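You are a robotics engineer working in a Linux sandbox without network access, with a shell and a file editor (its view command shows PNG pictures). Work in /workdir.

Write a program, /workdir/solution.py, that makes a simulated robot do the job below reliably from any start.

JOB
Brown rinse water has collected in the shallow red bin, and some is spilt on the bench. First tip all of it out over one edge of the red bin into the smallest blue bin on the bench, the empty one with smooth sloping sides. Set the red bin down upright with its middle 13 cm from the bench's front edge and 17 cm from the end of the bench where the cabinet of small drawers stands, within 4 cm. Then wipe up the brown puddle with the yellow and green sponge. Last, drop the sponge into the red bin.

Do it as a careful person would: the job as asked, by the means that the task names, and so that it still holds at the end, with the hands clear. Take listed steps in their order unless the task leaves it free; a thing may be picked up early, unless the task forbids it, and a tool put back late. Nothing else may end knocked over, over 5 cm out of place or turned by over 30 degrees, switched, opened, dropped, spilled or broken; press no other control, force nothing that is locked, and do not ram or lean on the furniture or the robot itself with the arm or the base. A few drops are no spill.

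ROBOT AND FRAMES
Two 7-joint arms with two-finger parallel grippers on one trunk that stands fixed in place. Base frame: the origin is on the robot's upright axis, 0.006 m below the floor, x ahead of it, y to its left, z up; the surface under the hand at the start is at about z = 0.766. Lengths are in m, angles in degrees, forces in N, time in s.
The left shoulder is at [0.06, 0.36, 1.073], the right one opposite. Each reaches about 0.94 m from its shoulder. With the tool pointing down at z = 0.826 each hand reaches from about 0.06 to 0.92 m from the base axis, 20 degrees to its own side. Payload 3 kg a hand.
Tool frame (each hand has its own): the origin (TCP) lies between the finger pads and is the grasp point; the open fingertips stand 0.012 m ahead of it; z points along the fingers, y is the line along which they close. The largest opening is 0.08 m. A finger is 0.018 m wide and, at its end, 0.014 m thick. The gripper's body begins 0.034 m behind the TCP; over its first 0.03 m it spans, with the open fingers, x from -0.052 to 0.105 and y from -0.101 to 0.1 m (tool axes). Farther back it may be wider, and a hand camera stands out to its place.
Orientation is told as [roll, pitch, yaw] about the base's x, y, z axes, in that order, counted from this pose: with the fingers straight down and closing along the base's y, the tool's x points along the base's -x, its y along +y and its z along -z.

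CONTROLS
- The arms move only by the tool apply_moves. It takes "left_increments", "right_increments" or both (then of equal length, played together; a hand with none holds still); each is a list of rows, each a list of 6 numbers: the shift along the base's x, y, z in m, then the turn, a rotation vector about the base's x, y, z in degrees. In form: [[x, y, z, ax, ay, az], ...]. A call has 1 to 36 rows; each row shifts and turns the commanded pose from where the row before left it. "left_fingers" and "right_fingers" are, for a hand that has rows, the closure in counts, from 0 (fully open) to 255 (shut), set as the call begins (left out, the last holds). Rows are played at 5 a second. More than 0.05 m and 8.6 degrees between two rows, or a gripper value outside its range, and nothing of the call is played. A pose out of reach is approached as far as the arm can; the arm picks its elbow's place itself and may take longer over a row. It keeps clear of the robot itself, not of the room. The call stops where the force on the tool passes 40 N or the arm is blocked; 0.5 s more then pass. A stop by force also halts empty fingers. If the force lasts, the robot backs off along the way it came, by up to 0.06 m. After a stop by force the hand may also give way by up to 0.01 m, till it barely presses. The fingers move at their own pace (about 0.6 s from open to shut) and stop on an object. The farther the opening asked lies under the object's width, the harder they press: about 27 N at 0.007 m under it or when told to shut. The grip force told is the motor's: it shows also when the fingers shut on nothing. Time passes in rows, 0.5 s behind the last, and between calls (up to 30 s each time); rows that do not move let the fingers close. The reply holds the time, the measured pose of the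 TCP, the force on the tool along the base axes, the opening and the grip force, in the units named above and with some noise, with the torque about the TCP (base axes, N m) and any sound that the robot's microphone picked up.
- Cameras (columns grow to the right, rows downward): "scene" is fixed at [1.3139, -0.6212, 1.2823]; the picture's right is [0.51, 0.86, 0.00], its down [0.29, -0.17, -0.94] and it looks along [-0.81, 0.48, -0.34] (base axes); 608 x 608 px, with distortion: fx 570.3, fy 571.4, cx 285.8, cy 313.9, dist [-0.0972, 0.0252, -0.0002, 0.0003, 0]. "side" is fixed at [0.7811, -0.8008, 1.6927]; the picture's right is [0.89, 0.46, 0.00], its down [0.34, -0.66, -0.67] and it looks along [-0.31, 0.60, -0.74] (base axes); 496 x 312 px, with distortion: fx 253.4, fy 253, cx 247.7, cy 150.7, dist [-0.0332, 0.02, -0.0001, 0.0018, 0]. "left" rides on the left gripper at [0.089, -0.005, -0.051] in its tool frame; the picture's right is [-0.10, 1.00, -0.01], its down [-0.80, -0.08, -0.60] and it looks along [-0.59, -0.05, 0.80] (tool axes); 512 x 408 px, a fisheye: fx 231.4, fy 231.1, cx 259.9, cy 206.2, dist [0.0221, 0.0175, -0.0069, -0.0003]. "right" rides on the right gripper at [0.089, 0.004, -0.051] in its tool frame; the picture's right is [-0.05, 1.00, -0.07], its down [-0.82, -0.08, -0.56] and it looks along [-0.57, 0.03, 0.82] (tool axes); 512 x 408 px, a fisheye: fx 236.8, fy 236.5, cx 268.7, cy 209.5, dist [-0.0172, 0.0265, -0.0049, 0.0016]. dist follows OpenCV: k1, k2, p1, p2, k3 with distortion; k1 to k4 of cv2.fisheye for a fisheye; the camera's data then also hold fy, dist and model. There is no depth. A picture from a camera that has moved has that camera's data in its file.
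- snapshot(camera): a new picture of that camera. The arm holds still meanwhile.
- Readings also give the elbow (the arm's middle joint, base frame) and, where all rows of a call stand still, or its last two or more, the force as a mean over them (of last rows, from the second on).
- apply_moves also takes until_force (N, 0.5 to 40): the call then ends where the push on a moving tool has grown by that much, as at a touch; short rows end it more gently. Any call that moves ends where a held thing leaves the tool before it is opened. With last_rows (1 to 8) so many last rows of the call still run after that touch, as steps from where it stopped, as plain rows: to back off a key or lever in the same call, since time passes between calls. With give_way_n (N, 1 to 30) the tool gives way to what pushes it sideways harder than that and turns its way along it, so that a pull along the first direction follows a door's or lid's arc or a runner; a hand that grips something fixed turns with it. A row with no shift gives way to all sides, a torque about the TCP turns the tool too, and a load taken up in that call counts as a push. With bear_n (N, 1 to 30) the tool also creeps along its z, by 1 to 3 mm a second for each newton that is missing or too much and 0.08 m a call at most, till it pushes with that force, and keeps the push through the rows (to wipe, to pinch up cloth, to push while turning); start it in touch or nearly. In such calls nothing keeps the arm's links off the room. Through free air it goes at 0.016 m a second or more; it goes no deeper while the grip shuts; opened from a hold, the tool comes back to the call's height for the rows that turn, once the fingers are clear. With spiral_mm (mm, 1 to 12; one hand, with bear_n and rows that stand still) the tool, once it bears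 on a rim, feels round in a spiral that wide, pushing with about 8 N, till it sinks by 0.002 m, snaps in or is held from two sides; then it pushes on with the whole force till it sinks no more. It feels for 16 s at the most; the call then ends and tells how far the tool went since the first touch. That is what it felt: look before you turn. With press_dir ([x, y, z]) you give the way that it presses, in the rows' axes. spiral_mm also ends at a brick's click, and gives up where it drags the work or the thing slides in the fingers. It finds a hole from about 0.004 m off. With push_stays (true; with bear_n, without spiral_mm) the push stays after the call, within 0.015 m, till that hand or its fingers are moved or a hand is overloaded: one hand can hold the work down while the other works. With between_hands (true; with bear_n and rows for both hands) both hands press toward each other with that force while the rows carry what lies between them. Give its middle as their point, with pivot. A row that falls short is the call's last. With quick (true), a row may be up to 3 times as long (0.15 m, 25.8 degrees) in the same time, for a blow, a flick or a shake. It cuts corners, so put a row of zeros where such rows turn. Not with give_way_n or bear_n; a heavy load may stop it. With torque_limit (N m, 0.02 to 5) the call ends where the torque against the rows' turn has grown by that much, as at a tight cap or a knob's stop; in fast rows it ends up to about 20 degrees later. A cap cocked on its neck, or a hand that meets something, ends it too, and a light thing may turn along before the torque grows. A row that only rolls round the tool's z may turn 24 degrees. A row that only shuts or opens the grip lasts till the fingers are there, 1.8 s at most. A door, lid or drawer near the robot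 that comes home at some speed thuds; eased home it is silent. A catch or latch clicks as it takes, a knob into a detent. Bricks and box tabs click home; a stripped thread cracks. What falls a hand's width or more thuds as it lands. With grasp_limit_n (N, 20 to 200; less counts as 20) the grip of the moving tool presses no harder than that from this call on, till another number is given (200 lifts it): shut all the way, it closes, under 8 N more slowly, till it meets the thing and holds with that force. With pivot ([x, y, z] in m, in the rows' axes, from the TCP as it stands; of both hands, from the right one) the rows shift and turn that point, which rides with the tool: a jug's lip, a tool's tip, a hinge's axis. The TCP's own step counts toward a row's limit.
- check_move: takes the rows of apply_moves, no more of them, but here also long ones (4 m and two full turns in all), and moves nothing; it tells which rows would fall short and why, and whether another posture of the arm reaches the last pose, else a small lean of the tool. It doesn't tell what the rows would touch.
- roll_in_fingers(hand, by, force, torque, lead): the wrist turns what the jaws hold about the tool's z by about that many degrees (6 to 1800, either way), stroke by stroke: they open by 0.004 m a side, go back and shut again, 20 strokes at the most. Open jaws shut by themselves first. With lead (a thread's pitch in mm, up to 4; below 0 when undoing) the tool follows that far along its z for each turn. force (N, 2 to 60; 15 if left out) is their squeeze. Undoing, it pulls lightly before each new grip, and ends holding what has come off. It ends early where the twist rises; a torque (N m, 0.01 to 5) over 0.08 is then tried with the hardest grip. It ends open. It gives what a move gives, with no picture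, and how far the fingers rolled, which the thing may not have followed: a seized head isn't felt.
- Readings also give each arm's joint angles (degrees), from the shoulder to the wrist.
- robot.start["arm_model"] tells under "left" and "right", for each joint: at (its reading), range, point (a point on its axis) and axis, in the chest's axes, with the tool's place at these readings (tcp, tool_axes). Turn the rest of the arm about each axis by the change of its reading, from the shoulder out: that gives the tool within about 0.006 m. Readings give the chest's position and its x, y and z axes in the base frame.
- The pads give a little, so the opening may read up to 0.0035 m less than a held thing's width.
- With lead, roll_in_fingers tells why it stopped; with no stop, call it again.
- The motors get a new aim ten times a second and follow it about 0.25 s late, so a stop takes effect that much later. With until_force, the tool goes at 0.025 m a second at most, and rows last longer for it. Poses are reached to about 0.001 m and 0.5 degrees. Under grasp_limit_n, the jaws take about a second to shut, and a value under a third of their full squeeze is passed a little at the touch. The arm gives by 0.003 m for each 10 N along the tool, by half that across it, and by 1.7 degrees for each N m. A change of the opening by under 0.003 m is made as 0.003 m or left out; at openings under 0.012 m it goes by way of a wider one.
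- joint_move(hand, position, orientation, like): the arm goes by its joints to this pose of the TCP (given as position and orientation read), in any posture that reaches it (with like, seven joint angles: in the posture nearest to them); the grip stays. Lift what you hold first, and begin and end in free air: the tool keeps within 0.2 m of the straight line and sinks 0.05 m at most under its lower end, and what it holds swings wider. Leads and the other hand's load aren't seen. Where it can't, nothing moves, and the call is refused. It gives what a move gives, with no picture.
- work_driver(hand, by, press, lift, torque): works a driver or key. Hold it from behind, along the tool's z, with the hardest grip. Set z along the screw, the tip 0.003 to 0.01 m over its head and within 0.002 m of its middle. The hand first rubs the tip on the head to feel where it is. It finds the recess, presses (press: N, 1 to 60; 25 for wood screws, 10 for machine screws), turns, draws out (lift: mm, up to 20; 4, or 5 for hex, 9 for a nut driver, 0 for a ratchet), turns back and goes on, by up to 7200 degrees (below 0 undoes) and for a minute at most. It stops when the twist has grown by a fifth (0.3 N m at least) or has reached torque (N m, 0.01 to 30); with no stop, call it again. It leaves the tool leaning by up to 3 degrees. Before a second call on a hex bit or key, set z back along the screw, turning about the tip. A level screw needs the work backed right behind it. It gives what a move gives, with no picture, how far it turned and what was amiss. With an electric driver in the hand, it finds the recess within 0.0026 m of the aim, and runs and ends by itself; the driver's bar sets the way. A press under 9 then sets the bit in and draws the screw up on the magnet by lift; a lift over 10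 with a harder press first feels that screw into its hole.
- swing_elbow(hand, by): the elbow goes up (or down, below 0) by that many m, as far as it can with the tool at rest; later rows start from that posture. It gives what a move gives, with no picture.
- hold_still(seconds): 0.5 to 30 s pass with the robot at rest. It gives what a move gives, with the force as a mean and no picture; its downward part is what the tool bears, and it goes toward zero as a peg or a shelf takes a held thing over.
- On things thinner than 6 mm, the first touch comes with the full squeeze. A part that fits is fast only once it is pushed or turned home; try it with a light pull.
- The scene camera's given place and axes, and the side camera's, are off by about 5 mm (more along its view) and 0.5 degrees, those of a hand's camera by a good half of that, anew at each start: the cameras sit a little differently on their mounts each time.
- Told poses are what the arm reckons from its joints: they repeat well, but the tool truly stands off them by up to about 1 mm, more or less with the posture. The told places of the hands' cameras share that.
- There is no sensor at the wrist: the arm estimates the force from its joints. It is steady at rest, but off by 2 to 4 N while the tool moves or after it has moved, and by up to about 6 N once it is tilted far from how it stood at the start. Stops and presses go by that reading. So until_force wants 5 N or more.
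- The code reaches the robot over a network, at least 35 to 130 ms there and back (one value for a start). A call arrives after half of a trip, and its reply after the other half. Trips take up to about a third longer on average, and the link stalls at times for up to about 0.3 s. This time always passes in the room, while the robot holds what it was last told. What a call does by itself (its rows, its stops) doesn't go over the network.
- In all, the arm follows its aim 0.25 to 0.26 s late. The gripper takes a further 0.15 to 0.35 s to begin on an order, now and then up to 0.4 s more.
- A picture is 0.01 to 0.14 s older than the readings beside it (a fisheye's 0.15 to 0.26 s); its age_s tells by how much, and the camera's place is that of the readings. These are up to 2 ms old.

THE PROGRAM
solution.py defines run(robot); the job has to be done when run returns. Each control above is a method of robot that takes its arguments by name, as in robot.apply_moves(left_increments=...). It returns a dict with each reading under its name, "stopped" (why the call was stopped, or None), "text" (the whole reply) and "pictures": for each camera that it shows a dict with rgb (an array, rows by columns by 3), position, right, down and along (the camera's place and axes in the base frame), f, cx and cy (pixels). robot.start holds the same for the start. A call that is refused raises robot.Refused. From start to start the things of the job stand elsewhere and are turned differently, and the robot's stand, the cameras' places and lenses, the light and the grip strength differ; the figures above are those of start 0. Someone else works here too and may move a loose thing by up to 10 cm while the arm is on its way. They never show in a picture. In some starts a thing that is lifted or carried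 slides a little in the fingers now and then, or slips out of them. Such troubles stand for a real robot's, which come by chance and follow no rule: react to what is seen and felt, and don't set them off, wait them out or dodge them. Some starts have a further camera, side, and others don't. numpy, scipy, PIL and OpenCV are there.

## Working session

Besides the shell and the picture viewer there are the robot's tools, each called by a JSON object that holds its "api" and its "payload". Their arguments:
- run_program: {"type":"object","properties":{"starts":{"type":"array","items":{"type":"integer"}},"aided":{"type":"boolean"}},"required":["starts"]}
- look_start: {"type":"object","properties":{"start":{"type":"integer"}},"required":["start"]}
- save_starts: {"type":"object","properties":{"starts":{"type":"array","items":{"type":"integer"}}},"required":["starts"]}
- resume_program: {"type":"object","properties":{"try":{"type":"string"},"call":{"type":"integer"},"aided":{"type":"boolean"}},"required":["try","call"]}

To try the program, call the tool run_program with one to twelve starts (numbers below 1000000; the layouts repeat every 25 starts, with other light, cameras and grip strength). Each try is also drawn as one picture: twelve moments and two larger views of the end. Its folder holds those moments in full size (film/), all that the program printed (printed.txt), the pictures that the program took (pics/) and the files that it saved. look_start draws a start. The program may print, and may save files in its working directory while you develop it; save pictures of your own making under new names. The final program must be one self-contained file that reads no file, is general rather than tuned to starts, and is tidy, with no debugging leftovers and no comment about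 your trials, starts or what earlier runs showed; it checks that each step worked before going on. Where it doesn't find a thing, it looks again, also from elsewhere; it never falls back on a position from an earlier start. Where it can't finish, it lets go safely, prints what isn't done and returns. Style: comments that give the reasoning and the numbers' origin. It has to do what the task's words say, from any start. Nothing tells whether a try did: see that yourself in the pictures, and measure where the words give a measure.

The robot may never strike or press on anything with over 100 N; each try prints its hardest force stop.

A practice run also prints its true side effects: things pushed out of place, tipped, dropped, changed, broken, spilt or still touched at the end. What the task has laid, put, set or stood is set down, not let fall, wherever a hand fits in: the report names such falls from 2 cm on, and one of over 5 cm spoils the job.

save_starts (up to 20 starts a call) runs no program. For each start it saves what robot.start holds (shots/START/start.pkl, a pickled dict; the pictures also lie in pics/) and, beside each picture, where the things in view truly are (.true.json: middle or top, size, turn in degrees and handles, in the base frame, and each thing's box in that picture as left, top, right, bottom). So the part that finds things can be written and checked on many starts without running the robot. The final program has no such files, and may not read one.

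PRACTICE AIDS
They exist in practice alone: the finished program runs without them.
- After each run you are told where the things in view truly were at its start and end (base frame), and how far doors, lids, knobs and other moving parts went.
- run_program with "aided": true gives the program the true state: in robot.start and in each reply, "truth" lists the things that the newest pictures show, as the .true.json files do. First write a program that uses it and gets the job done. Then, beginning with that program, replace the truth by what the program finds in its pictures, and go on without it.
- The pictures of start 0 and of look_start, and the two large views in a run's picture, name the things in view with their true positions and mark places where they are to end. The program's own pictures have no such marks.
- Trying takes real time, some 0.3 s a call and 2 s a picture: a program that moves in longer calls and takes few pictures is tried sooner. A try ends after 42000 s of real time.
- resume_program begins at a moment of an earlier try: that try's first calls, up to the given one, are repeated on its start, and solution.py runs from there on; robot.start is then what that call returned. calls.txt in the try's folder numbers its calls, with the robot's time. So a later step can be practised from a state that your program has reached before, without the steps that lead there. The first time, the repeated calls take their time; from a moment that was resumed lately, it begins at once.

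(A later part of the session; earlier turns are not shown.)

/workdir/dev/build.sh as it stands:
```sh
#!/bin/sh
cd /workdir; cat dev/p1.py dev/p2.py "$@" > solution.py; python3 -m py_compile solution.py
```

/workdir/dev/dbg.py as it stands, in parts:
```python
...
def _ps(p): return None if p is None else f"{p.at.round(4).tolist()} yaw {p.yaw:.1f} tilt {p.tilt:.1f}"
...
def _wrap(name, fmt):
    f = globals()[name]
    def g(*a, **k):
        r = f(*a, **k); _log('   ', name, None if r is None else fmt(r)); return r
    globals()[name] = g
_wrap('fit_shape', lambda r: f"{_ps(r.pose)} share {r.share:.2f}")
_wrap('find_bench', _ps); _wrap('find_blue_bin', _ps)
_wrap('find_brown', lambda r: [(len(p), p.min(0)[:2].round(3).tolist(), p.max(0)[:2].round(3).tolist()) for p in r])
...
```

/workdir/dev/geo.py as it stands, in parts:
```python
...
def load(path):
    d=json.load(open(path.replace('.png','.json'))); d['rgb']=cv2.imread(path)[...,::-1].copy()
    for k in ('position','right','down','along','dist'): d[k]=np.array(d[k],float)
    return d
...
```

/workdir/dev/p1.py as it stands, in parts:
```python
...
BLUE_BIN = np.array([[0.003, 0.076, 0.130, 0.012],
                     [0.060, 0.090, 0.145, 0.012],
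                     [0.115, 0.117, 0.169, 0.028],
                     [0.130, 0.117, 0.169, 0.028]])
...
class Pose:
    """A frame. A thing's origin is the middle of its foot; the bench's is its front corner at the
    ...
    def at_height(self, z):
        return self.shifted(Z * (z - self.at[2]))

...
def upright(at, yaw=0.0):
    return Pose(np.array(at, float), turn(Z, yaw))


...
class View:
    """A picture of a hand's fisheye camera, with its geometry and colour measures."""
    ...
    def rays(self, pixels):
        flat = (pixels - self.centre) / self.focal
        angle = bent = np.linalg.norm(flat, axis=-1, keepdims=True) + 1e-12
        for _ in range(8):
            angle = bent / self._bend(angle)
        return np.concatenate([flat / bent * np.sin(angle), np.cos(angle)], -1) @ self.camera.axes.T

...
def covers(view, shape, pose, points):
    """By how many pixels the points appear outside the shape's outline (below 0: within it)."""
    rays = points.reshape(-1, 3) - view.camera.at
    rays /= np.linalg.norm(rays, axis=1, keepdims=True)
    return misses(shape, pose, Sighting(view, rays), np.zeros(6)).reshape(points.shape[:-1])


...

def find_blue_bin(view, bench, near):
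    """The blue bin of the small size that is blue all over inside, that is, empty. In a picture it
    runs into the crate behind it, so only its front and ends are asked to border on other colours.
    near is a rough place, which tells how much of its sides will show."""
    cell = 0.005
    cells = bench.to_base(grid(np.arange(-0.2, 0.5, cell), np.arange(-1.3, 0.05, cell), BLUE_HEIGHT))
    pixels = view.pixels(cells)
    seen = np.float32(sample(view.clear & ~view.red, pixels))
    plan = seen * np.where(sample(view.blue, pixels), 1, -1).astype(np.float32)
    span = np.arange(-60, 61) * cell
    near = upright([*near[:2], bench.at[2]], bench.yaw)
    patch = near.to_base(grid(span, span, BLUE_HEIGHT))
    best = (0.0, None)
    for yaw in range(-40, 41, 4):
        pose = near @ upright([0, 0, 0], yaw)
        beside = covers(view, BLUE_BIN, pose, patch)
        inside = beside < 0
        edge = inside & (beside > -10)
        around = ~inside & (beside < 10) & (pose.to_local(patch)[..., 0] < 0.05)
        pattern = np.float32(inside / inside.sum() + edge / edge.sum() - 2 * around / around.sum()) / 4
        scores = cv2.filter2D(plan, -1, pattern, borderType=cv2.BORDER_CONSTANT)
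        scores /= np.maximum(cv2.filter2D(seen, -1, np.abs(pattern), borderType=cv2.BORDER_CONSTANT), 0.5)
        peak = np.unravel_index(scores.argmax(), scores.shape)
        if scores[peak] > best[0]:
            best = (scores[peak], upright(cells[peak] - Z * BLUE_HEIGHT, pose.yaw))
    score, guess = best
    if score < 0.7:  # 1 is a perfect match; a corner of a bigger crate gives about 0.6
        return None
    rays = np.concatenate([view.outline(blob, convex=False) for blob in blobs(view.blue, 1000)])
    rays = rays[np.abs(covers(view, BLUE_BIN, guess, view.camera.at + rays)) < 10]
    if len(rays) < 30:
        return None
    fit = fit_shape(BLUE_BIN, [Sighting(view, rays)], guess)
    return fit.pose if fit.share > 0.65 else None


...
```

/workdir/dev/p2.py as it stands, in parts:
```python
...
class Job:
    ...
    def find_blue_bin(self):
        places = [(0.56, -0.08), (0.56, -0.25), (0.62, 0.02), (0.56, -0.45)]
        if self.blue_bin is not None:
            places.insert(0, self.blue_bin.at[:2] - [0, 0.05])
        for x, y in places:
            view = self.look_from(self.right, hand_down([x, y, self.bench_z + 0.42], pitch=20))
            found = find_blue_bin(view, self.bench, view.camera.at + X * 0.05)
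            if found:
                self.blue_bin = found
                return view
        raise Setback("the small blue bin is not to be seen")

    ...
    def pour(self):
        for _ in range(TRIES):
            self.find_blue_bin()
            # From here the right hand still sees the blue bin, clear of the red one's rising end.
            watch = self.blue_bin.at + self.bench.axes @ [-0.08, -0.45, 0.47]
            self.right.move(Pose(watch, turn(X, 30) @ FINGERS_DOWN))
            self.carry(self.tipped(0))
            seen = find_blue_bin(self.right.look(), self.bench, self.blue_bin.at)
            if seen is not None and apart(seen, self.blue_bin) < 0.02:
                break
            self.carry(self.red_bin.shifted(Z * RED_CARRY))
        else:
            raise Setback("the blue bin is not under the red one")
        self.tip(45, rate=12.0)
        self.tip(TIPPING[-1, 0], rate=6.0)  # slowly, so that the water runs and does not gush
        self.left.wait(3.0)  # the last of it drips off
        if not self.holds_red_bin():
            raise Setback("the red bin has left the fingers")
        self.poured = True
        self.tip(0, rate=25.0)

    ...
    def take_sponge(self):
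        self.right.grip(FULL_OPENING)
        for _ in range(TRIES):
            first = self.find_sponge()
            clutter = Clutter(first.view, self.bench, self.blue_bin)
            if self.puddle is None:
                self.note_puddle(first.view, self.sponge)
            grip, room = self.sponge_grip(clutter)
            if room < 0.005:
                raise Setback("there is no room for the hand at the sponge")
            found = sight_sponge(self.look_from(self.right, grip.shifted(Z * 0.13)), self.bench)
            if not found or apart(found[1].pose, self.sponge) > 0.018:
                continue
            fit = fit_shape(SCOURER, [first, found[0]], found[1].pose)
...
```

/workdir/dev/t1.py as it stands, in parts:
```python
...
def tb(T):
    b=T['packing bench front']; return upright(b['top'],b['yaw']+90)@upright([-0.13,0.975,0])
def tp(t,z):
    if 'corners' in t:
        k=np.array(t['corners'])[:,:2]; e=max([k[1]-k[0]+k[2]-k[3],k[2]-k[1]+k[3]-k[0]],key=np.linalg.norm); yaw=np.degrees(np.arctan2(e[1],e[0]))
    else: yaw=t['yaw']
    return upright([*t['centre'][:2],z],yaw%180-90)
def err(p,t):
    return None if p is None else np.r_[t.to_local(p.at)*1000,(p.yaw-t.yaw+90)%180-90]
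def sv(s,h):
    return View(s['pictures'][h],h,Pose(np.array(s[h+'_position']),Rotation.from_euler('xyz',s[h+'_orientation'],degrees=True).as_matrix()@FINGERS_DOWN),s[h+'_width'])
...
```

```bash
cd /workdir; python3 - <<'E'
s=open('dev/p1.py').read()
s=s.replace("def find_blue_bin(view, bench, near):","def find_blue_bin(view, bench, known=None):")
s=s.replace('''    near is a rough place, which tells how much of its sides will show."""''','''    It has to show whole, lest half a crate be taken for it, unless its place is known roughly."""''')
s=s.replace('''    near = upright([*near[:2], bench.at[2]], bench.yaw)
''','''    near = upright((known or view.camera).at, bench.yaw).at_height(bench.at[2])  # for the perspective
''')
s=s.replace('''        scores /= np.maximum(cv2.filter2D(seen, -1, np.abs(pattern), borderType=cv2.BORDER_CONSTANT), 0.5)
''','''        if known:
            scores /= np.maximum(cv2.filter2D(seen, -1, np.abs(pattern), borderType=cv2.BORDER_CONSTANT), 0.4)
            scores *= np.linalg.norm((cells - known.at)[..., :2], axis=-1) < 0.12
''')
s=s.replace("    score, guess = best\n","    score, guess = best\n    SCORES.append(round(float(score), 2))#DEV\n").replace("def find_blue_bin","SCORES = []#DEV\ndef find_blue_bin",1)
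open('dev/p1.py','w').write(s)
s=open('dev/p2.py').read()
s=s.replace("find_blue_bin(view, self.bench, view.camera.at + X * 0.05)","find_blue_bin(view, self.bench)").replace("self.bench, self.blue_bin.at)\n            if seen","self.bench, self.blue_bin)\n            if seen")
open('dev/p2.py','w').write(s)
s=open('dev/dbg.py').read()
s=s.replace("_wrap('find_blue_bin', _ps)","_wrap('find_blue_bin', lambda r: (_ps(r), globals().get('SCORES')))")
open('dev/dbg.py','w').write(s)
E
cat > dev/t3.py <<'E'
from t1 import *
import p1
def test(v,T):
    z0=T['red reject bin']['foot_top_z'][0]; t=tp(T['small blue parts bin'],z0)
    e=err(find_blue_bin(v,tb(T)),t)
    h,w=v.red.shape; r=v.rays(np.stack(np.meshgrid(np.arange(w),np.arange(h)),-1))
    v.blue=v.blue&(covers(v,BLUE_BIN,t,v.camera.at+r)>5)
    f=find_blue_bin(v,tb(T))
    return f"{e} {p1.SCORES[-2]} false {p1.SCORES[-1]} {'ACCEPTED' if f else ''}"
for f in sorted(glob.glob('runs/006*/data.pkl')):
    d=pickle.load(open(f,'rb'))
    print([test(View(d[k][0],k[0],Pose(*d[k][1]),d[k][2]),d['truth']) for k in ('R1','R2')],test(sv(d['start'],'right'),d['truth']))
E
python3 dev/t3.py
```

```text
['[-1.  -0.6  0.9  0.6] 0.93 false 0.66 ', 'None 0.48 false 0.48 '] [-2.2 -0.3  0.6  0.4] 0.93 false 0.65 
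['[-0.1  0.  -0.5  0.2] 0.93 false 0.64 ', 'None 0.55 false 0.51 '] [-0.9 -0.1 -0.1  0.3] 0.93 false 0.67 
['[-2.5  3.   0.3  0.5] 0.89 false 0.59 ', 'None 0.46 false 0.46 '] [-2.4  2.3  0.2  0.5] 0.89 false 0.6 
['[ 0.1 -1.   0.7  0.3] 0.93 false 0.71 ', 'None 0.53 false 0.48 '] [ 0.5 -1.3  0.4  0.2] 0.95 false 0.66 
['[-5.2  2.3  0.8  0. ] 0.83 false 0.61 ', 'None 0.55 false 0.48 '] [-5.4 -0.2  0.7  0.2] 0.88 false 0.64 
['[ 0.5 -0.7 -1.4  0.1] 0.85 false 0.63 ', 'None 0.45 false 0.43 '] [ 0.4  0.8 -1.5 -0.1] 0.73 false 0.64 
['[-2.  -5.3  0.5 -0.4] 0.87 false 0.51 ', 'None 0.4 false 0.34 '] None 0.68 false 0.6 
['[ 1.7  3.6 -0.4 -0.2] 0.91 false 0.56 ', 'None 0.57 false 0.48 '] [ 1.5  4.8 -0.8 -0.1] 0.87 false 0.6 
```

```bash
cd /workdir; sed -i 's/if score < 0.7:  # 1 is a perfect match; a corner of a bigger crate gives about 0.6/if score < 0.76:  # 1 is a perfect match; a corner of a bigger crate gives up to 0.7/' dev/p1.py; dev/build.sh dev/dbg.py
```

```text
(no output)
```

{"api": "run_program", "payload": {"starts": [1,2,3,4,5,6,7,8,9,10,11,12], "aided": true}}

```text
start 1: the program crashed; ended at 2 s after 2 calls; force stops 0; side effects: sponge was laid on the spill, not wiped over it; picture: runs/007_start1/film.png
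truly, at the start (base frame, m): red reject bin middle [0.546, 0.387, 0.792], turned -94.0 degrees; small blue parts bin middle [0.543, -0.07, 0.819], turned -93.0 degrees; packing bench front top [0.515, -0.412, 0.755], turned -95.0 degrees; sponge middle [0.455, -0.496, 0.771]; scale power key middle [0.722, 0.225, 0.819], slid to -0.0 (shut 0.0, open 0.002); tare key middle [0.725, 0.271, 0.819], slid to -0.0 (shut 0.0, open 0.002)
truly, at the end (base frame, m): red reject bin middle [0.546, 0.387, 0.792], turned -94.0 degrees; small blue parts bin middle [0.543, -0.07, 0.819], turned -93.0 degrees; packing bench front top [0.515, -0.412, 0.755], turned -95.0 degrees; sponge middle [0.455, -0.496, 0.771]; tare key middle [0.725, 0.271, 0.819], slid to -0.0 (shut 0.0, open 0.002); scale power key middle [0.722, 0.225, 0.819], slid to -0.0 (shut 0.0, open 0.002); parts scale middle [0.829, 0.315, 0.799], turned -93.0 degrees
truly, parts that move: scale power key slides from 0 (shut) to 2 (open) mm: -0 at the start, -0 to -0 on the way, -0 at the end; tare key slides from 0 (shut) to 2 (open) mm: -0 at the start, -0 to -0 on the way, -0 at the end
Traceback (most recent call last):
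  File "solution.py", line 1002, in run
    try: _real_run(_Proxy(robot))
         ~~~~~~~~~^^^^^^^^^^^^^^^
  File "solution.py", line 954, in run
    if not job.attempt(step):
           ~~~~~~~~~~~^^^^^^
  File "solution.py", line 937, in attempt
    step()
    ~~~~^^
  File "solution.py", line 630, in survey
    views = [self.find_red_bin().view]
             ~~~~~~~~~~~~~~~~~^^
  File "solution.py", line 595, in find_red_bin
    view = self.look_from(self.left, hand_down([x, y, self.bench_z + 0.3], pitch=28))
  File "solution.py", line 584, in look_from
    return arm.look()
           ~~~~~~~~^^
  File "solution.py", line 998, in _look2
    v = _look(self); _VIEWS.append((self.robot.n, self.robot.pic[self.side], self.side, (self.pose.at, self.pose.axes), self.opening, self.robot.truth)); return v
  File "solution.py", line 481, in look
    picture = self._read(self.robot.snapshot(camera=self.side))["pictures"][self.side]
              ~~~~~~~~~~^^^^^^^^^^^^^^^^^^^^^^^^^^^^^^^^^^^^^^^
  File "solution.py", line 474, in _read
    spin = Rotation.from_euler("xyz", reply[f"{self.side}_orientation"], degrees=True).as_matrix()
                                      ~~~~~^^^^^^^^^^^^^^^^^^^^^^^^^^^^
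KeyError: 'left_orientation'

start 2: the program crashed; ended at 2 s after 2 calls; force stops 0; side effects: sponge was laid on the spill, not wiped over it; picture: runs/007_start2/film.png
truly, at the start (base frame, m): red reject bin middle [0.621, 0.373, 0.801], turned 113.0 degrees; small blue parts bin middle [0.616, -0.058, 0.828], turned -95.0 degrees; packing bench front top [0.608, -0.42, 0.763], turned -92.0 degrees; sponge middle [0.603, -0.562, 0.779]; tare key middle [0.824, 0.267, 0.827], slid to -0.0 (shut 0.0, open 0.002); scale power key middle [0.834, 0.223, 0.827], slid to -0.0 (shut 0.0, open 0.002)
truly, at the end (base frame, m): red reject bin middle [0.621, 0.373, 0.801], turned 113.0 degrees; small blue parts bin middle [0.616, -0.058, 0.828], turned -95.0 degrees; packing bench front top [0.608, -0.42, 0.763], turned -92.0 degrees; sponge middle [0.603, -0.562, 0.779]; tare key middle [0.824, 0.267, 0.827], slid to -0.0 (shut 0.0, open 0.002); scale power key middle [0.834, 0.223, 0.827], slid to -0.0 (shut 0.0, open 0.002)
truly, parts that move: tare key slides from 0 (shut) to 2 (open) mm: -0 at the start, -0 to -0 on the way, -0 at the end; scale power key slides from 0 (shut) to 2 (open) mm: -0 at the start, -0 to -0 on the way, -0 at the end
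Traceback (most recent call last):
  File "solution.py", line 1002, in run
    try: _real_run(_Proxy(robot))
         ~~~~~~~~~^^^^^^^^^^^^^^^
  File "solution.py", line 954, in run
    if not job.attempt(step):
           ~~~~~~~~~~~^^^^^^
  File "solution.py", line 937, in attempt
    step()
    ~~~~^^
  File "solution.py", line 630, in survey
    views = [self.find_red_bin().view]
             ~~~~~~~~~~~~~~~~~^^
  File "solution.py", line 595, in find_red_bin
    view = self.look_from(self.left, hand_down([x, y, self.bench_z + 0.3], pitch=28))
  File "solution.py", line 584, in look_from
    return arm.look()
           ~~~~~~~~^^
  File "solution.py", line 998, in _look2
    v = _look(self); _VIEWS.append((self.robot.n, self.robot.pic[self.side], self.side, (self.pose.at, self.pose.axes), self.opening, self.robot.truth)); return v
  File "solution.py", line 481, in look
    picture = self._read(self.robot.snapshot(camera=self.side))["pictures"][self.side]
              ~~~~~~~~~~^^^^^^^^^^^^^^^^^^^^^^^^^^^^^^^^^^^^^^^
  File "solution.py", line 474, in _read
    spin = Rotation.from_euler("xyz", reply[f"{self.side}_orientation"], degrees=True).as_matrix()
                                      ~~~~~^^^^^^^^^^^^^^^^^^^^^^^^^^^^
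KeyError: 'left_orientation'

start 3: the program crashed; ended at 2 s after 2 calls; force stops 0; side effects: sponge was laid on the spill, not wiped over it; picture: runs/007_start3/film.png
truly, at the start (base frame, m): red reject bin middle [0.528, 0.437, 0.796], turned -75.0 degrees; small blue parts bin middle [0.524, 0.026, 0.823], turned -79.0 degrees; packing bench front top [0.574, -0.374, 0.759], turned -85.0 degrees; sponge middle [0.558, -0.536, 0.775]
truly, at the end (base frame, m): red reject bin middle [0.528, 0.437, 0.796], turned -75.0 degrees; small blue parts bin middle [0.524, 0.026, 0.823], turned -79.0 degrees; packing bench front top [0.574, -0.374, 0.759], turned -85.0 degrees; sponge middle [0.558, -0.536, 0.775]; tare key middle [0.702, 0.35, 0.823], slid to -0.0 (shut 0.0, open 0.002); scale power key middle [0.712, 0.305, 0.823], slid to -0.0 (shut 0.0, open 0.002); parts scale middle [0.79, 0.422, 0.803], turned -77.0 degrees
truly, parts that move: tare key slides from 0 (shut) to 2 (open) mm: -0 at the start, -0 to -0 on the way, -0 at the end; scale power key slides from 0 (shut) to 2 (open) mm: -0 at the start, -0 to -0 on the way, -0 at the end
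Traceback (most recent call last):
  File "solution.py", line 1002, in run
    try: _real_run(_Proxy(robot))
         ~~~~~~~~~^^^^^^^^^^^^^^^
  File "solution.py", line 954, in run
    if not job.attempt(step):
           ~~~~~~~~~~~^^^^^^
  File "solution.py", line 937, in attempt
    step()
    ~~~~^^
  File "solution.py", line 630, in survey
    views = [self.find_red_bin().view]
             ~~~~~~~~~~~~~~~~~^^
  File "solution.py", line 595, in find_red_bin
    view = self.look_from(self.left, hand_down([x, y, self.bench_z + 0.3], pitch=28))
  File "solution.py", line 584, in look_from
    return arm.look()
           ~~~~~~~~^^
  File "solution.py", line 998, in _look2
    v = _look(self); _VIEWS.append((self.robot.n, self.robot.pic[self.side], self.side, (self.pose.at, self.pose.axes), self.opening, self.robot.truth)); return v
  File "solution.py", line 481, in look
    picture = self._read(self.robot.snapshot(camera=self.side))["pictures"][self.side]
              ~~~~~~~~~~^^^^^^^^^^^^^^^^^^^^^^^^^^^^^^^^^^^^^^^
  File "solution.py", line 474, in _read
    spin = Rotation.from_euler("xyz", reply[f"{self.side}_orientation"], degrees=True).as_matrix()
                                      ~~~~~^^^^^^^^^^^^^^^^^^^^^^^^^^^^
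KeyError: 'left_orientation'

start 4: the program crashed; ended at 2 s after 2 calls; force stops 0; side effects: sponge was laid on the spill, not wiped over it; picture: runs/007_start4/film.png
truly, at the start (base frame, m): red reject bin middle [0.562, 0.344, 0.799], turned -60.0 degrees; small blue parts bin middle [0.542, -0.114, 0.827], turned -98.0 degrees; packing bench front top [0.514, -0.468, 0.762], turned -95.0 degrees; sponge middle [0.607, -0.419, 0.778]; tare key middle [0.776, 0.225, 0.826], slid to -0.0 (shut 0.0, open 0.002); scale power key middle [0.774, 0.179, 0.826], slid to -0.0 (shut 0.0, open 0.002)
truly, at the end (base frame, m): red reject bin middle [0.562, 0.344, 0.799], turned -60.0 degrees; small blue parts bin middle [0.542, -0.114, 0.827], turned -98.0 degrees; packing bench front top [0.514, -0.468, 0.762], turned -95.0 degrees; sponge middle [0.607, -0.419, 0.778]; tare key middle [0.776, 0.225, 0.826], slid to -0.0 (shut 0.0, open 0.002); scale power key middle [0.774, 0.179, 0.826], slid to -0.0 (shut 0.0, open 0.002); parts scale middle [0.881, 0.27, 0.807], turned -93.0 degrees
truly, parts that move: tare key slides from 0 (shut) to 2 (open) mm: -0 at the start, -0 to -0 on the way, -0 at the end; scale power key slides from 0 (shut) to 2 (open) mm: -0 at the start, -0 to -0 on the way, -0 at the end
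Traceback (most recent call last):
  File "solution.py", line 1002, in run
    try: _real_run(_Proxy(robot))
         ~~~~~~~~~^^^^^^^^^^^^^^^
  File "solution.py", line 954, in run
    if not job.attempt(step):
           ~~~~~~~~~~~^^^^^^
  File "solution.py", line 937, in attempt
    step()
    ~~~~^^
  File "solution.py", line 630, in survey
    views = [self.find_red_bin().view]
             ~~~~~~~~~~~~~~~~~^^
  File "solution.py", line 595, in find_red_bin
    view = self.look_from(self.left, hand_down([x, y, self.bench_z + 0.3], pitch=28))
  File "solution.py", line 584, in look_from
    return arm.look()
           ~~~~~~~~^^
  File "solution.py", line 998, in _look2
    v = _look(self); _VIEWS.append((self.robot.n, self.robot.pic[self.side], self.side, (self.pose.at, self.pose.axes), self.opening, self.robot.truth)); return v
  File "solution.py", line 481, in look
    picture = self._read(self.robot.snapshot(camera=self.side))["pictures"][self.side]
              ~~~~~~~~~~^^^^^^^^^^^^^^^^^^^^^^^^^^^^^^^^^^^^^^^
  File "solution.py", line 474, in _read
    spin = Rotation.from_euler("xyz", reply[f"{self.side}_orientation"], degrees=True).as_matrix()
                                      ~~~~~^^^^^^^^^^^^^^^^^^^^^^^^^^^^
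KeyError: 'left_orientation'

start 5: the program crashed; ended at 2 s after 2 calls; force stops 0; side effects: sponge was laid on the spill, not wiped over it; picture: runs/007_start5/film.png
truly, at the start (base frame, m): red reject bin middle [0.554, 0.392, 0.794], turned 118.0 degrees; small blue parts bin middle [0.561, -0.04, 0.821], turned -91.0 degrees; packing bench front top [0.546, -0.404, 0.756], turned -92.0 degrees; sponge middle [0.557, -0.58, 0.772]; tare key middle [0.782, 0.294, 0.82], slid to -0.0 (shut 0.0, open 0.002)
truly, at the end (base frame, m): red reject bin middle [0.554, 0.392, 0.794], turned 118.0 degrees; small blue parts bin middle [0.561, -0.04, 0.821], turned -91.0 degrees; packing bench front top [0.546, -0.404, 0.756], turned -92.0 degrees; sponge middle [0.557, -0.58, 0.772]; tare key middle [0.782, 0.294, 0.82], slid to -0.0 (shut 0.0, open 0.002); scale power key middle [0.797, 0.25, 0.82], slid to -0.0 (shut 0.0, open 0.002); parts scale middle [0.862, 0.374, 0.801], turned -71.0 degrees
truly, parts that move: tare key slides from 0 (shut) to 2 (open) mm: -0 at the start, -0 to -0 on the way, -0 at the end; scale power key slides from 0 (shut) to 2 (open) mm: -0 at the start, -0 to -0 on the way, -0 at the end
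Traceback (most recent call last):
  File "solution.py", line 1002, in run
    try: _real_run(_Proxy(robot))
         ~~~~~~~~~^^^^^^^^^^^^^^^
  File "solution.py", line 954, in run
    if not job.attempt(step):
           ~~~~~~~~~~~^^^^^^
  File "solution.py", line 937, in attempt
    step()
    ~~~~^^
  File "solution.py", line 630, in survey
    views = [self.find_red_bin().view]
             ~~~~~~~~~~~~~~~~~^^
  File "solution.py", line 595, in find_red_bin
    view = self.look_from(self.left, hand_down([x, y, self.bench_z + 0.3], pitch=28))
  File "solution.py", line 584, in look_from
    return arm.look()
           ~~~~~~~~^^
  File "solution.py", line 998, in _look2
    v = _look(self); _VIEWS.append((self.robot.n, self.robot.pic[self.side], self.side, (self.pose.at, self.pose.axes), self.opening, self.robot.truth)); return v
  File "solution.py", line 481, in look
    picture = self._read(self.robot.snapshot(camera=self.side))["pictures"][self.side]
              ~~~~~~~~~~^^^^^^^^^^^^^^^^^^^^^^^^^^^^^^^^^^^^^^^
  File "solution.py", line 474, in _read
    spin = Rotation.from_euler("xyz", reply[f"{self.side}_orientation"], degrees=True).as_matrix()
                                      ~~~~~^^^^^^^^^^^^^^^^^^^^^^^^^^^^
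KeyError: 'left_orientation'

start 6: the program crashed; ended at 3 s after 2 calls; force stops 0; side effects: sponge was laid on the spill, not wiped over it; picture: runs/007_start6/film.png
truly, at the start (base frame, m): red reject bin middle [0.6, 0.359, 0.802], turned -89.0 degrees; small blue parts bin middle [0.587, -0.107, 0.83], turned -101.0 degrees; packing bench front top [0.55, -0.464, 0.765], turned -97.0 degrees; sponge middle [0.48, -0.585, 0.781]
truly, at the end (base frame, m): red reject bin middle [0.6, 0.359, 0.802], turned -89.0 degrees; small blue parts bin middle [0.587, -0.107, 0.83], turned -101.0 degrees; packing bench front top [0.55, -0.464, 0.765], turned -97.0 degrees; sponge middle [0.48, -0.585, 0.781]; tare key middle [0.809, 0.302, 0.829], slid to -0.0 (shut 0.0, open 0.002); scale power key middle [0.788, 0.261, 0.829], slid to -0.0 (shut 0.0, open 0.002)
truly, parts that move: tare key slides from 0 (shut) to 2 (open) mm: -0 at the start, -0 to -0 on the way, -0 at the end; scale power key slides from 0 (shut) to 2 (open) mm: -0 at the start, -0 to -0 on the way, -0 at the end
Traceback (most recent call last):
  File "solution.py", line 1002, in run
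    try: _real_run(_Proxy(robot))
         ~~~~~~~~~^^^^^^^^^^^^^^^
  File "solution.py", line 954, in run
    if not job.attempt(step):
           ~~~~~~~~~~~^^^^^^
  File "solution.py", line 937, in attempt
    step()
    ~~~~^^
  File "solution.py", line 630, in survey
    views = [self.find_red_bin().view]
             ~~~~~~~~~~~~~~~~~^^
  File "solution.py", line 595, in find_red_bin
    view = self.look_from(self.left, hand_down([x, y, self.bench_z + 0.3], pitch=28))
  File "solution.py", line 584, in look_from
    return arm.look()
           ~~~~~~~~^^
  File "solution.py", line 998, in _look2
    v = _look(self); _VIEWS.append((self.robot.n, self.robot.pic[self.side], self.side, (self.pose.at, self.pose.axes), self.opening, self.robot.truth)); return v
  File "solution.py", line 481, in look
    picture = self._read(self.robot.snapshot(camera=self.side))["pictures"][self.side]
              ~~~~~~~~~~^^^^^^^^^^^^^^^^^^^^^^^^^^^^^^^^^^^^^^^
  File "solution.py", line 474, in _read
    spin = Rotation.from_euler("xyz", reply[f"{self.side}_orientation"], degrees=True).as_matrix()
                                      ~~~~~^^^^^^^^^^^^^^^^^^^^^^^^^^^^
KeyError: 'left_orientation'

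start 7: the program crashed; ended at 2 s after 2 calls; force stops 0; side effects: sponge was laid on the spill, not wiped over it; picture: runs/007_start7/film.png
truly, at the start (base frame, m): red reject bin middle [0.493, 0.32, 0.794], turned -110.0 degrees; small blue parts bin middle [0.542, -0.029, 0.821], turned -91.0 degrees; packing bench front top [0.558, -0.379, 0.757], turned -87.0 degrees; sponge middle [0.493, -0.455, 0.773]; scale power key middle [0.719, 0.288, 0.821], slid to -0.0 (shut 0.0, open 0.002); tare key middle [0.721, 0.334, 0.821], slid to -0.0 (shut 0.0, open 0.002)
truly, at the end (base frame, m): red reject bin middle [0.493, 0.32, 0.794], turned -110.0 degrees; small blue parts bin middle [0.542, -0.029, 0.821], turned -91.0 degrees; packing bench front top [0.558, -0.379, 0.757], turned -87.0 degrees; sponge middle [0.493, -0.455, 0.773]; tare key middle [0.721, 0.334, 0.821], slid to -0.0 (shut 0.0, open 0.002); scale power key middle [0.719, 0.288, 0.821], slid to -0.0 (shut 0.0, open 0.002); parts scale middle [0.825, 0.379, 0.801], turned -93.0 degrees
truly, parts that move: scale power key slides from 0 (shut) to 2 (open) mm: -0 at the start, -0 to -0 on the way, -0 at the end; tare key slides from 0 (shut) to 2 (open) mm: -0 at the start, -0 to -0 on the way, -0 at the end
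Traceback (most recent call last):
  File "solution.py", line 1002, in run
    try: _real_run(_Proxy(robot))
         ~~~~~~~~~^^^^^^^^^^^^^^^
  File "solution.py", line 954, in run
    if not job.attempt(step):
           ~~~~~~~~~~~^^^^^^
  File "solution.py", line 937, in attempt
    step()
    ~~~~^^
  File "solution.py", line 630, in survey
    views = [self.find_red_bin().view]
             ~~~~~~~~~~~~~~~~~^^
  File "solution.py", line 595, in find_red_bin
    view = self.look_from(self.left, hand_down([x, y, self.bench_z + 0.3], pitch=28))
  File "solution.py", line 584, in look_from
    return arm.look()
           ~~~~~~~~^^
  File "solution.py", line 998, in _look2
    v = _look(self); _VIEWS.append((self.robot.n, self.robot.pic[self.side], self.side, (self.pose.at, self.pose.axes), self.opening, self.robot.truth)); return v
  File "solution.py", line 481, in look
    picture = self._read(self.robot.snapshot(camera=self.side))["pictures"][self.side]
              ~~~~~~~~~~^^^^^^^^^^^^^^^^^^^^^^^^^^^^^^^^^^^^^^^
  File "solution.py", line 474, in _read
    spin = Rotation.from_euler("xyz", reply[f"{self.side}_orientation"], degrees=True).as_matrix()
                                      ~~~~~^^^^^^^^^^^^^^^^^^^^^^^^^^^^
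KeyError: 'left_orientation'

start 8: the program crashed; ended at 2 s after 2 calls; force stops 0; side effects: sponge was laid on the spill, not wiped over it; picture: runs/007_start8/film.png
truly, at the start (base frame, m): red reject bin middle [0.574, 0.369, 0.791], turned -81.0 degrees; small blue parts bin middle [0.528, -0.074, 0.818], turned -88.0 degrees; packing bench front top [0.51, -0.423, 0.754], turned -93.0 degrees; sponge middle [0.456, -0.494, 0.77]
truly, at the end (base frame, m): red reject bin middle [0.574, 0.369, 0.791], turned -81.0 degrees; small blue parts bin middle [0.528, -0.074, 0.818], turned -88.0 degrees; packing bench front top [0.51, -0.423, 0.754], turned -93.0 degrees; sponge middle [0.456, -0.494, 0.77]; tare key middle [0.755, 0.277, 0.818], slid to -0.0 (shut 0.0, open 0.002); scale power key middle [0.747, 0.231, 0.818], slid to -0.0 (shut 0.0, open 0.002); parts scale middle [0.864, 0.309, 0.798], turned -100.0 degrees
truly, parts that move: tare key slides from 0 (shut) to 2 (open) mm: -0 at the start, -0 to -0 on the way, -0 at the end; scale power key slides from 0 (shut) to 2 (open) mm: -0 at the start, -0 to -0 on the way, -0 at the end
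Traceback (most recent call last):
  File "solution.py", line 1002, in run
    try: _real_run(_Proxy(robot))
         ~~~~~~~~~^^^^^^^^^^^^^^^
  File "solution.py", line 954, in run
    if not job.attempt(step):
           ~~~~~~~~~~~^^^^^^
  File "solution.py", line 937, in attempt
    step()
    ~~~~^^
  File "solution.py", line 630, in survey
    views = [self.find_red_bin().view]
             ~~~~~~~~~~~~~~~~~^^
  File "solution.py", line 595, in find_red_bin
    view = self.look_from(self.left, hand_down([x, y, self.bench_z + 0.3], pitch=28))
  File "solution.py", line 584, in look_from
    return arm.look()
           ~~~~~~~~^^
  File "solution.py", line 998, in _look2
    v = _look(self); _VIEWS.append((self.robot.n, self.robot.pic[self.side], self.side, (self.pose.at, self.pose.axes), self.opening, self.robot.truth)); return v
  File "solution.py", line 481, in look
    picture = self._read(self.robot.snapshot(camera=self.side))["pictures"][self.side]
              ~~~~~~~~~~^^^^^^^^^^^^^^^^^^^^^^^^^^^^^^^^^^^^^^^
  File "solution.py", line 474, in _read
    spin = Rotation.from_euler("xyz", reply[f"{self.side}_orientation"], degrees=True).as_matrix()
                                      ~~~~~^^^^^^^^^^^^^^^^^^^^^^^^^^^^
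KeyError: 'left_orientation'

start 9: the program crashed; ended at 2 s after 2 calls; force stops 0; side effects: sponge was laid on the spill, not wiped over it; picture: runs/007_start9/film.png
truly, at the start (base frame, m): red reject bin middle [0.563, 0.344, 0.801], turned 110.0 degrees; small blue parts bin middle [0.581, -0.071, 0.828], turned -90.0 degrees; packing bench front top [0.563, -0.428, 0.763], turned -93.0 degrees; sponge middle [0.594, -0.538, 0.78]; tare key middle [0.77, 0.264, 0.827], slid to -0.0 (shut 0.0, open 0.002); scale power key middle [0.78, 0.219, 0.827], slid to -0.0 (shut 0.0, open 0.002)
truly, at the end (base frame, m): red reject bin middle [0.563, 0.344, 0.801], turned 110.0 degrees; small blue parts bin middle [0.581, -0.071, 0.828], turned -90.0 degrees; packing bench front top [0.563, -0.428, 0.763], turned -93.0 degrees; sponge middle [0.594, -0.538, 0.78]; tare key middle [0.77, 0.264, 0.827], slid to -0.0 (shut 0.0, open 0.002); scale power key middle [0.78, 0.219, 0.827], slid to -0.0 (shut 0.0, open 0.002); parts scale middle [0.859, 0.335, 0.808], turned -77.0 degrees
truly, parts that move: tare key slides from 0 (shut) to 2 (open) mm: -0 at the start, -0 to -0 on the way, -0 at the end; scale power key slides from 0 (shut) to 2 (open) mm: -0 at the start, -0 to -0 on the way, -0 at the end
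Traceback (most recent call last):
  File "solution.py", line 1002, in run
    try: _real_run(_Proxy(robot))
         ~~~~~~~~~^^^^^^^^^^^^^^^
  File "solution.py", line 954, in run
    if not job.attempt(step):
           ~~~~~~~~~~~^^^^^^
  File "solution.py", line 937, in attempt
    step()
    ~~~~^^
  File "solution.py", line 630, in survey
    views = [self.find_red_bin().view]
             ~~~~~~~~~~~~~~~~~^^
  File "solution.py", line 595, in find_red_bin
    view = self.look_from(self.left, hand_down([x, y, self.bench_z + 0.3], pitch=28))
  File "solution.py", line 584, in look_from
    return arm.look()
           ~~~~~~~~^^
  File "solution.py", line 998, in _look2
    v = _look(self); _VIEWS.append((self.robot.n, self.robot.pic[self.side], self.side, (self.pose.at, self.pose.axes), self.opening, self.robot.truth)); return v
  File "solution.py", line 481, in look
    picture = self._read(self.robot.snapshot(camera=self.side))["pictures"][self.side]
              ~~~~~~~~~~^^^^^^^^^^^^^^^^^^^^^^^^^^^^^^^^^^^^^^^
  File "solution.py", line 474, in _read
    spin = Rotation.from_euler("xyz", reply[f"{self.side}_orientation"], degrees=True).as_matrix()
                                      ~~~~~^^^^^^^^^^^^^^^^^^^^^^^^^^^^
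KeyError: 'left_orientation'

start 10: the program crashed; ended at 2 s after 2 calls; force stops 0; side effects: sponge was laid on the spill, not wiped over it; picture: runs/007_start10/film.png
truly, at the start (base frame, m): red reject bin middle [0.593, 0.371, 0.805], turned 96.0 degrees; small blue parts bin middle [0.601, 0.008, 0.833], turned -79.0 degrees; packing bench front top [0.638, -0.346, 0.768], turned -85.0 degrees; sponge middle [0.713, -0.406, 0.784]
truly, at the end (base frame, m): red reject bin middle [0.593, 0.371, 0.805], turned 96.0 degrees; small blue parts bin middle [0.601, 0.008, 0.833], turned -79.0 degrees; packing bench front top [0.638, -0.346, 0.768], turned -85.0 degrees; sponge middle [0.713, -0.406, 0.784]; scale power key middle [0.748, 0.376, 0.832], slid to -0.0 (shut 0.0, open 0.002); tare key middle [0.761, 0.42, 0.832], slid to -0.0 (shut 0.0, open 0.002); parts scale middle [0.873, 0.439, 0.813], turned -107.0 degrees
truly, parts that move: scale power key slides from 0 (shut) to 2 (open) mm: -0 at the start, -0 to -0 on the way, -0 at the end; tare key slides from 0 (shut) to 2 (open) mm: -0 at the start, -0 to -0 on the way, -0 at the end
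Traceback (most recent call last):
  File "solution.py", line 1002, in run
    try: _real_run(_Proxy(robot))
         ~~~~~~~~~^^^^^^^^^^^^^^^
  File "solution.py", line 954, in run
    if not job.attempt(step):
           ~~~~~~~~~~~^^^^^^
  File "solution.py", line 937, in attempt
    step()
    ~~~~^^
  File "solution.py", line 630, in survey
    views = [self.find_red_bin().view]
             ~~~~~~~~~~~~~~~~~^^
  File "solution.py", line 595, in find_red_bin
    view = self.look_from(self.left, hand_down([x, y, self.bench_z + 0.3], pitch=28))
  File "solution.py", line 584, in look_from
    return arm.look()
           ~~~~~~~~^^
  File "solution.py", line 998, in _look2
    v = _look(self); _VIEWS.append((self.robot.n, self.robot.pic[self.side], self.side, (self.pose.at, self.pose.axes), self.opening, self.robot.truth)); return v
  File "solution.py", line 481, in look
    picture = self._read(self.robot.snapshot(camera=self.side))["pictures"][self.side]
              ~~~~~~~~~~^^^^^^^^^^^^^^^^^^^^^^^^^^^^^^^^^^^^^^^
  File "solution.py", line 474, in _read
    spin = Rotation.from_euler("xyz", reply[f"{self.side}_orientation"], degrees=True).as_matrix()
                                      ~~~~~^^^^^^^^^^^^^^^^^^^^^^^^^^^^
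KeyError: 'left_orientation'

start 11: the program crashed; ended at 2 s after 2 calls; force stops 0; side effects: sponge was laid on the spill, not wiped over it; picture: runs/007_start11/film.png
truly, at the start (base frame, m): red reject bin middle [0.607, 0.42, 0.788], turned -91.0 degrees; small blue parts bin middle [0.614, 0.006, 0.815], turned 95.0 degrees; packing bench front top [0.633, -0.399, 0.75], turned -89.0 degrees; sponge middle [0.708, -0.51, 0.767]; tare key middle [0.777, 0.305, 0.815], slid to -0.0 (shut 0.0, open 0.002); scale power key middle [0.78, 0.26, 0.815], slid to -0.0 (shut 0.0, open 0.002)
truly, at the end (base frame, m): red reject bin middle [0.607, 0.42, 0.788], turned -91.0 degrees; small blue parts bin middle [0.614, 0.006, 0.815], turned 95.0 degrees; packing bench front top [0.633, -0.399, 0.75], turned -89.0 degrees; sponge middle [0.708, -0.51, 0.767]; tare key middle [0.777, 0.305, 0.815], slid to -0.0 (shut 0.0, open 0.002); scale power key middle [0.78, 0.26, 0.815], slid to -0.0 (shut 0.0, open 0.002); parts scale middle [0.877, 0.36, 0.795], turned -87.0 degrees
truly, parts that move: tare key slides from 0 (shut) to 2 (open) mm: -0 at the start, -0 to -0 on the way, -0 at the end; scale power key slides from 0 (shut) to 2 (open) mm: -0 at the start, -0 to -0 on the way, -0 at the end
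Traceback (most recent call last):
  File "solution.py", line 1002, in run
    try: _real_run(_Proxy(robot))
         ~~~~~~~~~^^^^^^^^^^^^^^^
  File "solution.py", line 954, in run
    if not job.attempt(step):
           ~~~~~~~~~~~^^^^^^
  File "solution.py", line 937, in attempt
    step()
    ~~~~^^
  File "solution.py", line 630, in survey
    views = [self.find_red_bin().view]
             ~~~~~~~~~~~~~~~~~^^
  File "solution.py", line 595, in find_red_bin
    view = self.look_from(self.left, hand_down([x, y, self.bench_z + 0.3], pitch=28))
  File "solution.py", line 584, in look_from
    return arm.look()
           ~~~~~~~~^^
  File "solution.py", line 998, in _look2
    v = _look(self); _VIEWS.append((self.robot.n, self.robot.pic[self.side], self.side, (self.pose.at, self.pose.axes), self.opening, self.robot.truth)); return v
  File "solution.py", line 481, in look
    picture = self._read(self.robot.snapshot(camera=self.side))["pictures"][self.side]
              ~~~~~~~~~~^^^^^^^^^^^^^^^^^^^^^^^^^^^^^^^^^^^^^^^
  File "solution.py", line 474, in _read
    spin = Rotation.from_euler("xyz", reply[f"{self.side}_orientation"], degrees=True).as_matrix()
                                      ~~~~~^^^^^^^^^^^^^^^^^^^^^^^^^^^^
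KeyError: 'left_orientation'

start 12: the program crashed; ended at 2 s after 2 calls; force stops 0; side effects: sponge was laid on the spill, not wiped over it; picture: runs/007_start12/film.png
truly, at the start (base frame, m): red reject bin middle [0.576, 0.392, 0.792], turned 83.0 degrees; small blue parts bin middle [0.534, -0.039, 0.819], turned -90.0 degrees; packing bench front top [0.522, -0.39, 0.755], turned -92.0 degrees; sponge middle [0.56, -0.467, 0.771]; scale power key middle [0.742, 0.309, 0.819], slid to -0.0 (shut 0.0, open 0.002); tare key middle [0.75, 0.354, 0.819], slid to -0.0 (shut 0.0, open 0.002)
truly, at the end (base frame, m): red reject bin middle [0.576, 0.392, 0.792], turned 83.0 degrees; small blue parts bin middle [0.534, -0.039, 0.819], turned -90.0 degrees; packing bench front top [0.522, -0.39, 0.755], turned -92.0 degrees; sponge middle [0.56, -0.467, 0.771]; tare key middle [0.75, 0.354, 0.819], slid to -0.0 (shut 0.0, open 0.002); scale power key middle [0.742, 0.309, 0.819], slid to -0.0 (shut 0.0, open 0.002); parts scale middle [0.859, 0.385, 0.799], turned -100.0 degrees
truly, parts that move: scale power key slides from 0 (shut) to 2 (open) mm: -0 at the start, -0 to -0 on the way, -0 at the end; tare key slides from 0 (shut) to 2 (open) mm: -0 at the start, -0 to -0 on the way, -0 at the end
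Traceback (most recent call last):
  File "solution.py", line 1002, in run
    try: _real_run(_Proxy(robot))
         ~~~~~~~~~^^^^^^^^^^^^^^^
  File "solution.py", line 954, in run
    if not job.attempt(step):
           ~~~~~~~~~~~^^^^^^
  File "solution.py", line 937, in attempt
    step()
    ~~~~^^
  File "solution.py", line 630, in survey
    views = [self.find_red_bin().view]
             ~~~~~~~~~~~~~~~~~^^
  File "solution.py", line 595, in find_red_bin
    view = self.look_from(self.left, hand_down([x, y, self.bench_z + 0.3], pitch=28))
  File "solution.py", line 584, in look_from
    return arm.look()
           ~~~~~~~~^^
  File "solution.py", line 998, in _look2
    v = _look(self); _VIEWS.append((self.robot.n, self.robot.pic[self.side], self.side, (self.pose.at, self.pose.axes), self.opening, self.robot.truth)); return v
  File "solution.py", line 481, in look
    picture = self._read(self.robot.snapshot(camera=self.side))["pictures"][self.side]
              ~~~~~~~~~~^^^^^^^^^^^^^^^^^^^^^^^^^^^^^^^^^^^^^^^
  File "solution.py", line 474, in _read
    spin = Rotation.from_euler("xyz", reply[f"{self.side}_orientation"], degrees=True).as_matrix()
                                      ~~~~~^^^^^^^^^^^^^^^^^^^^^^^^^^^^
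KeyError: 'left_orientation'
```

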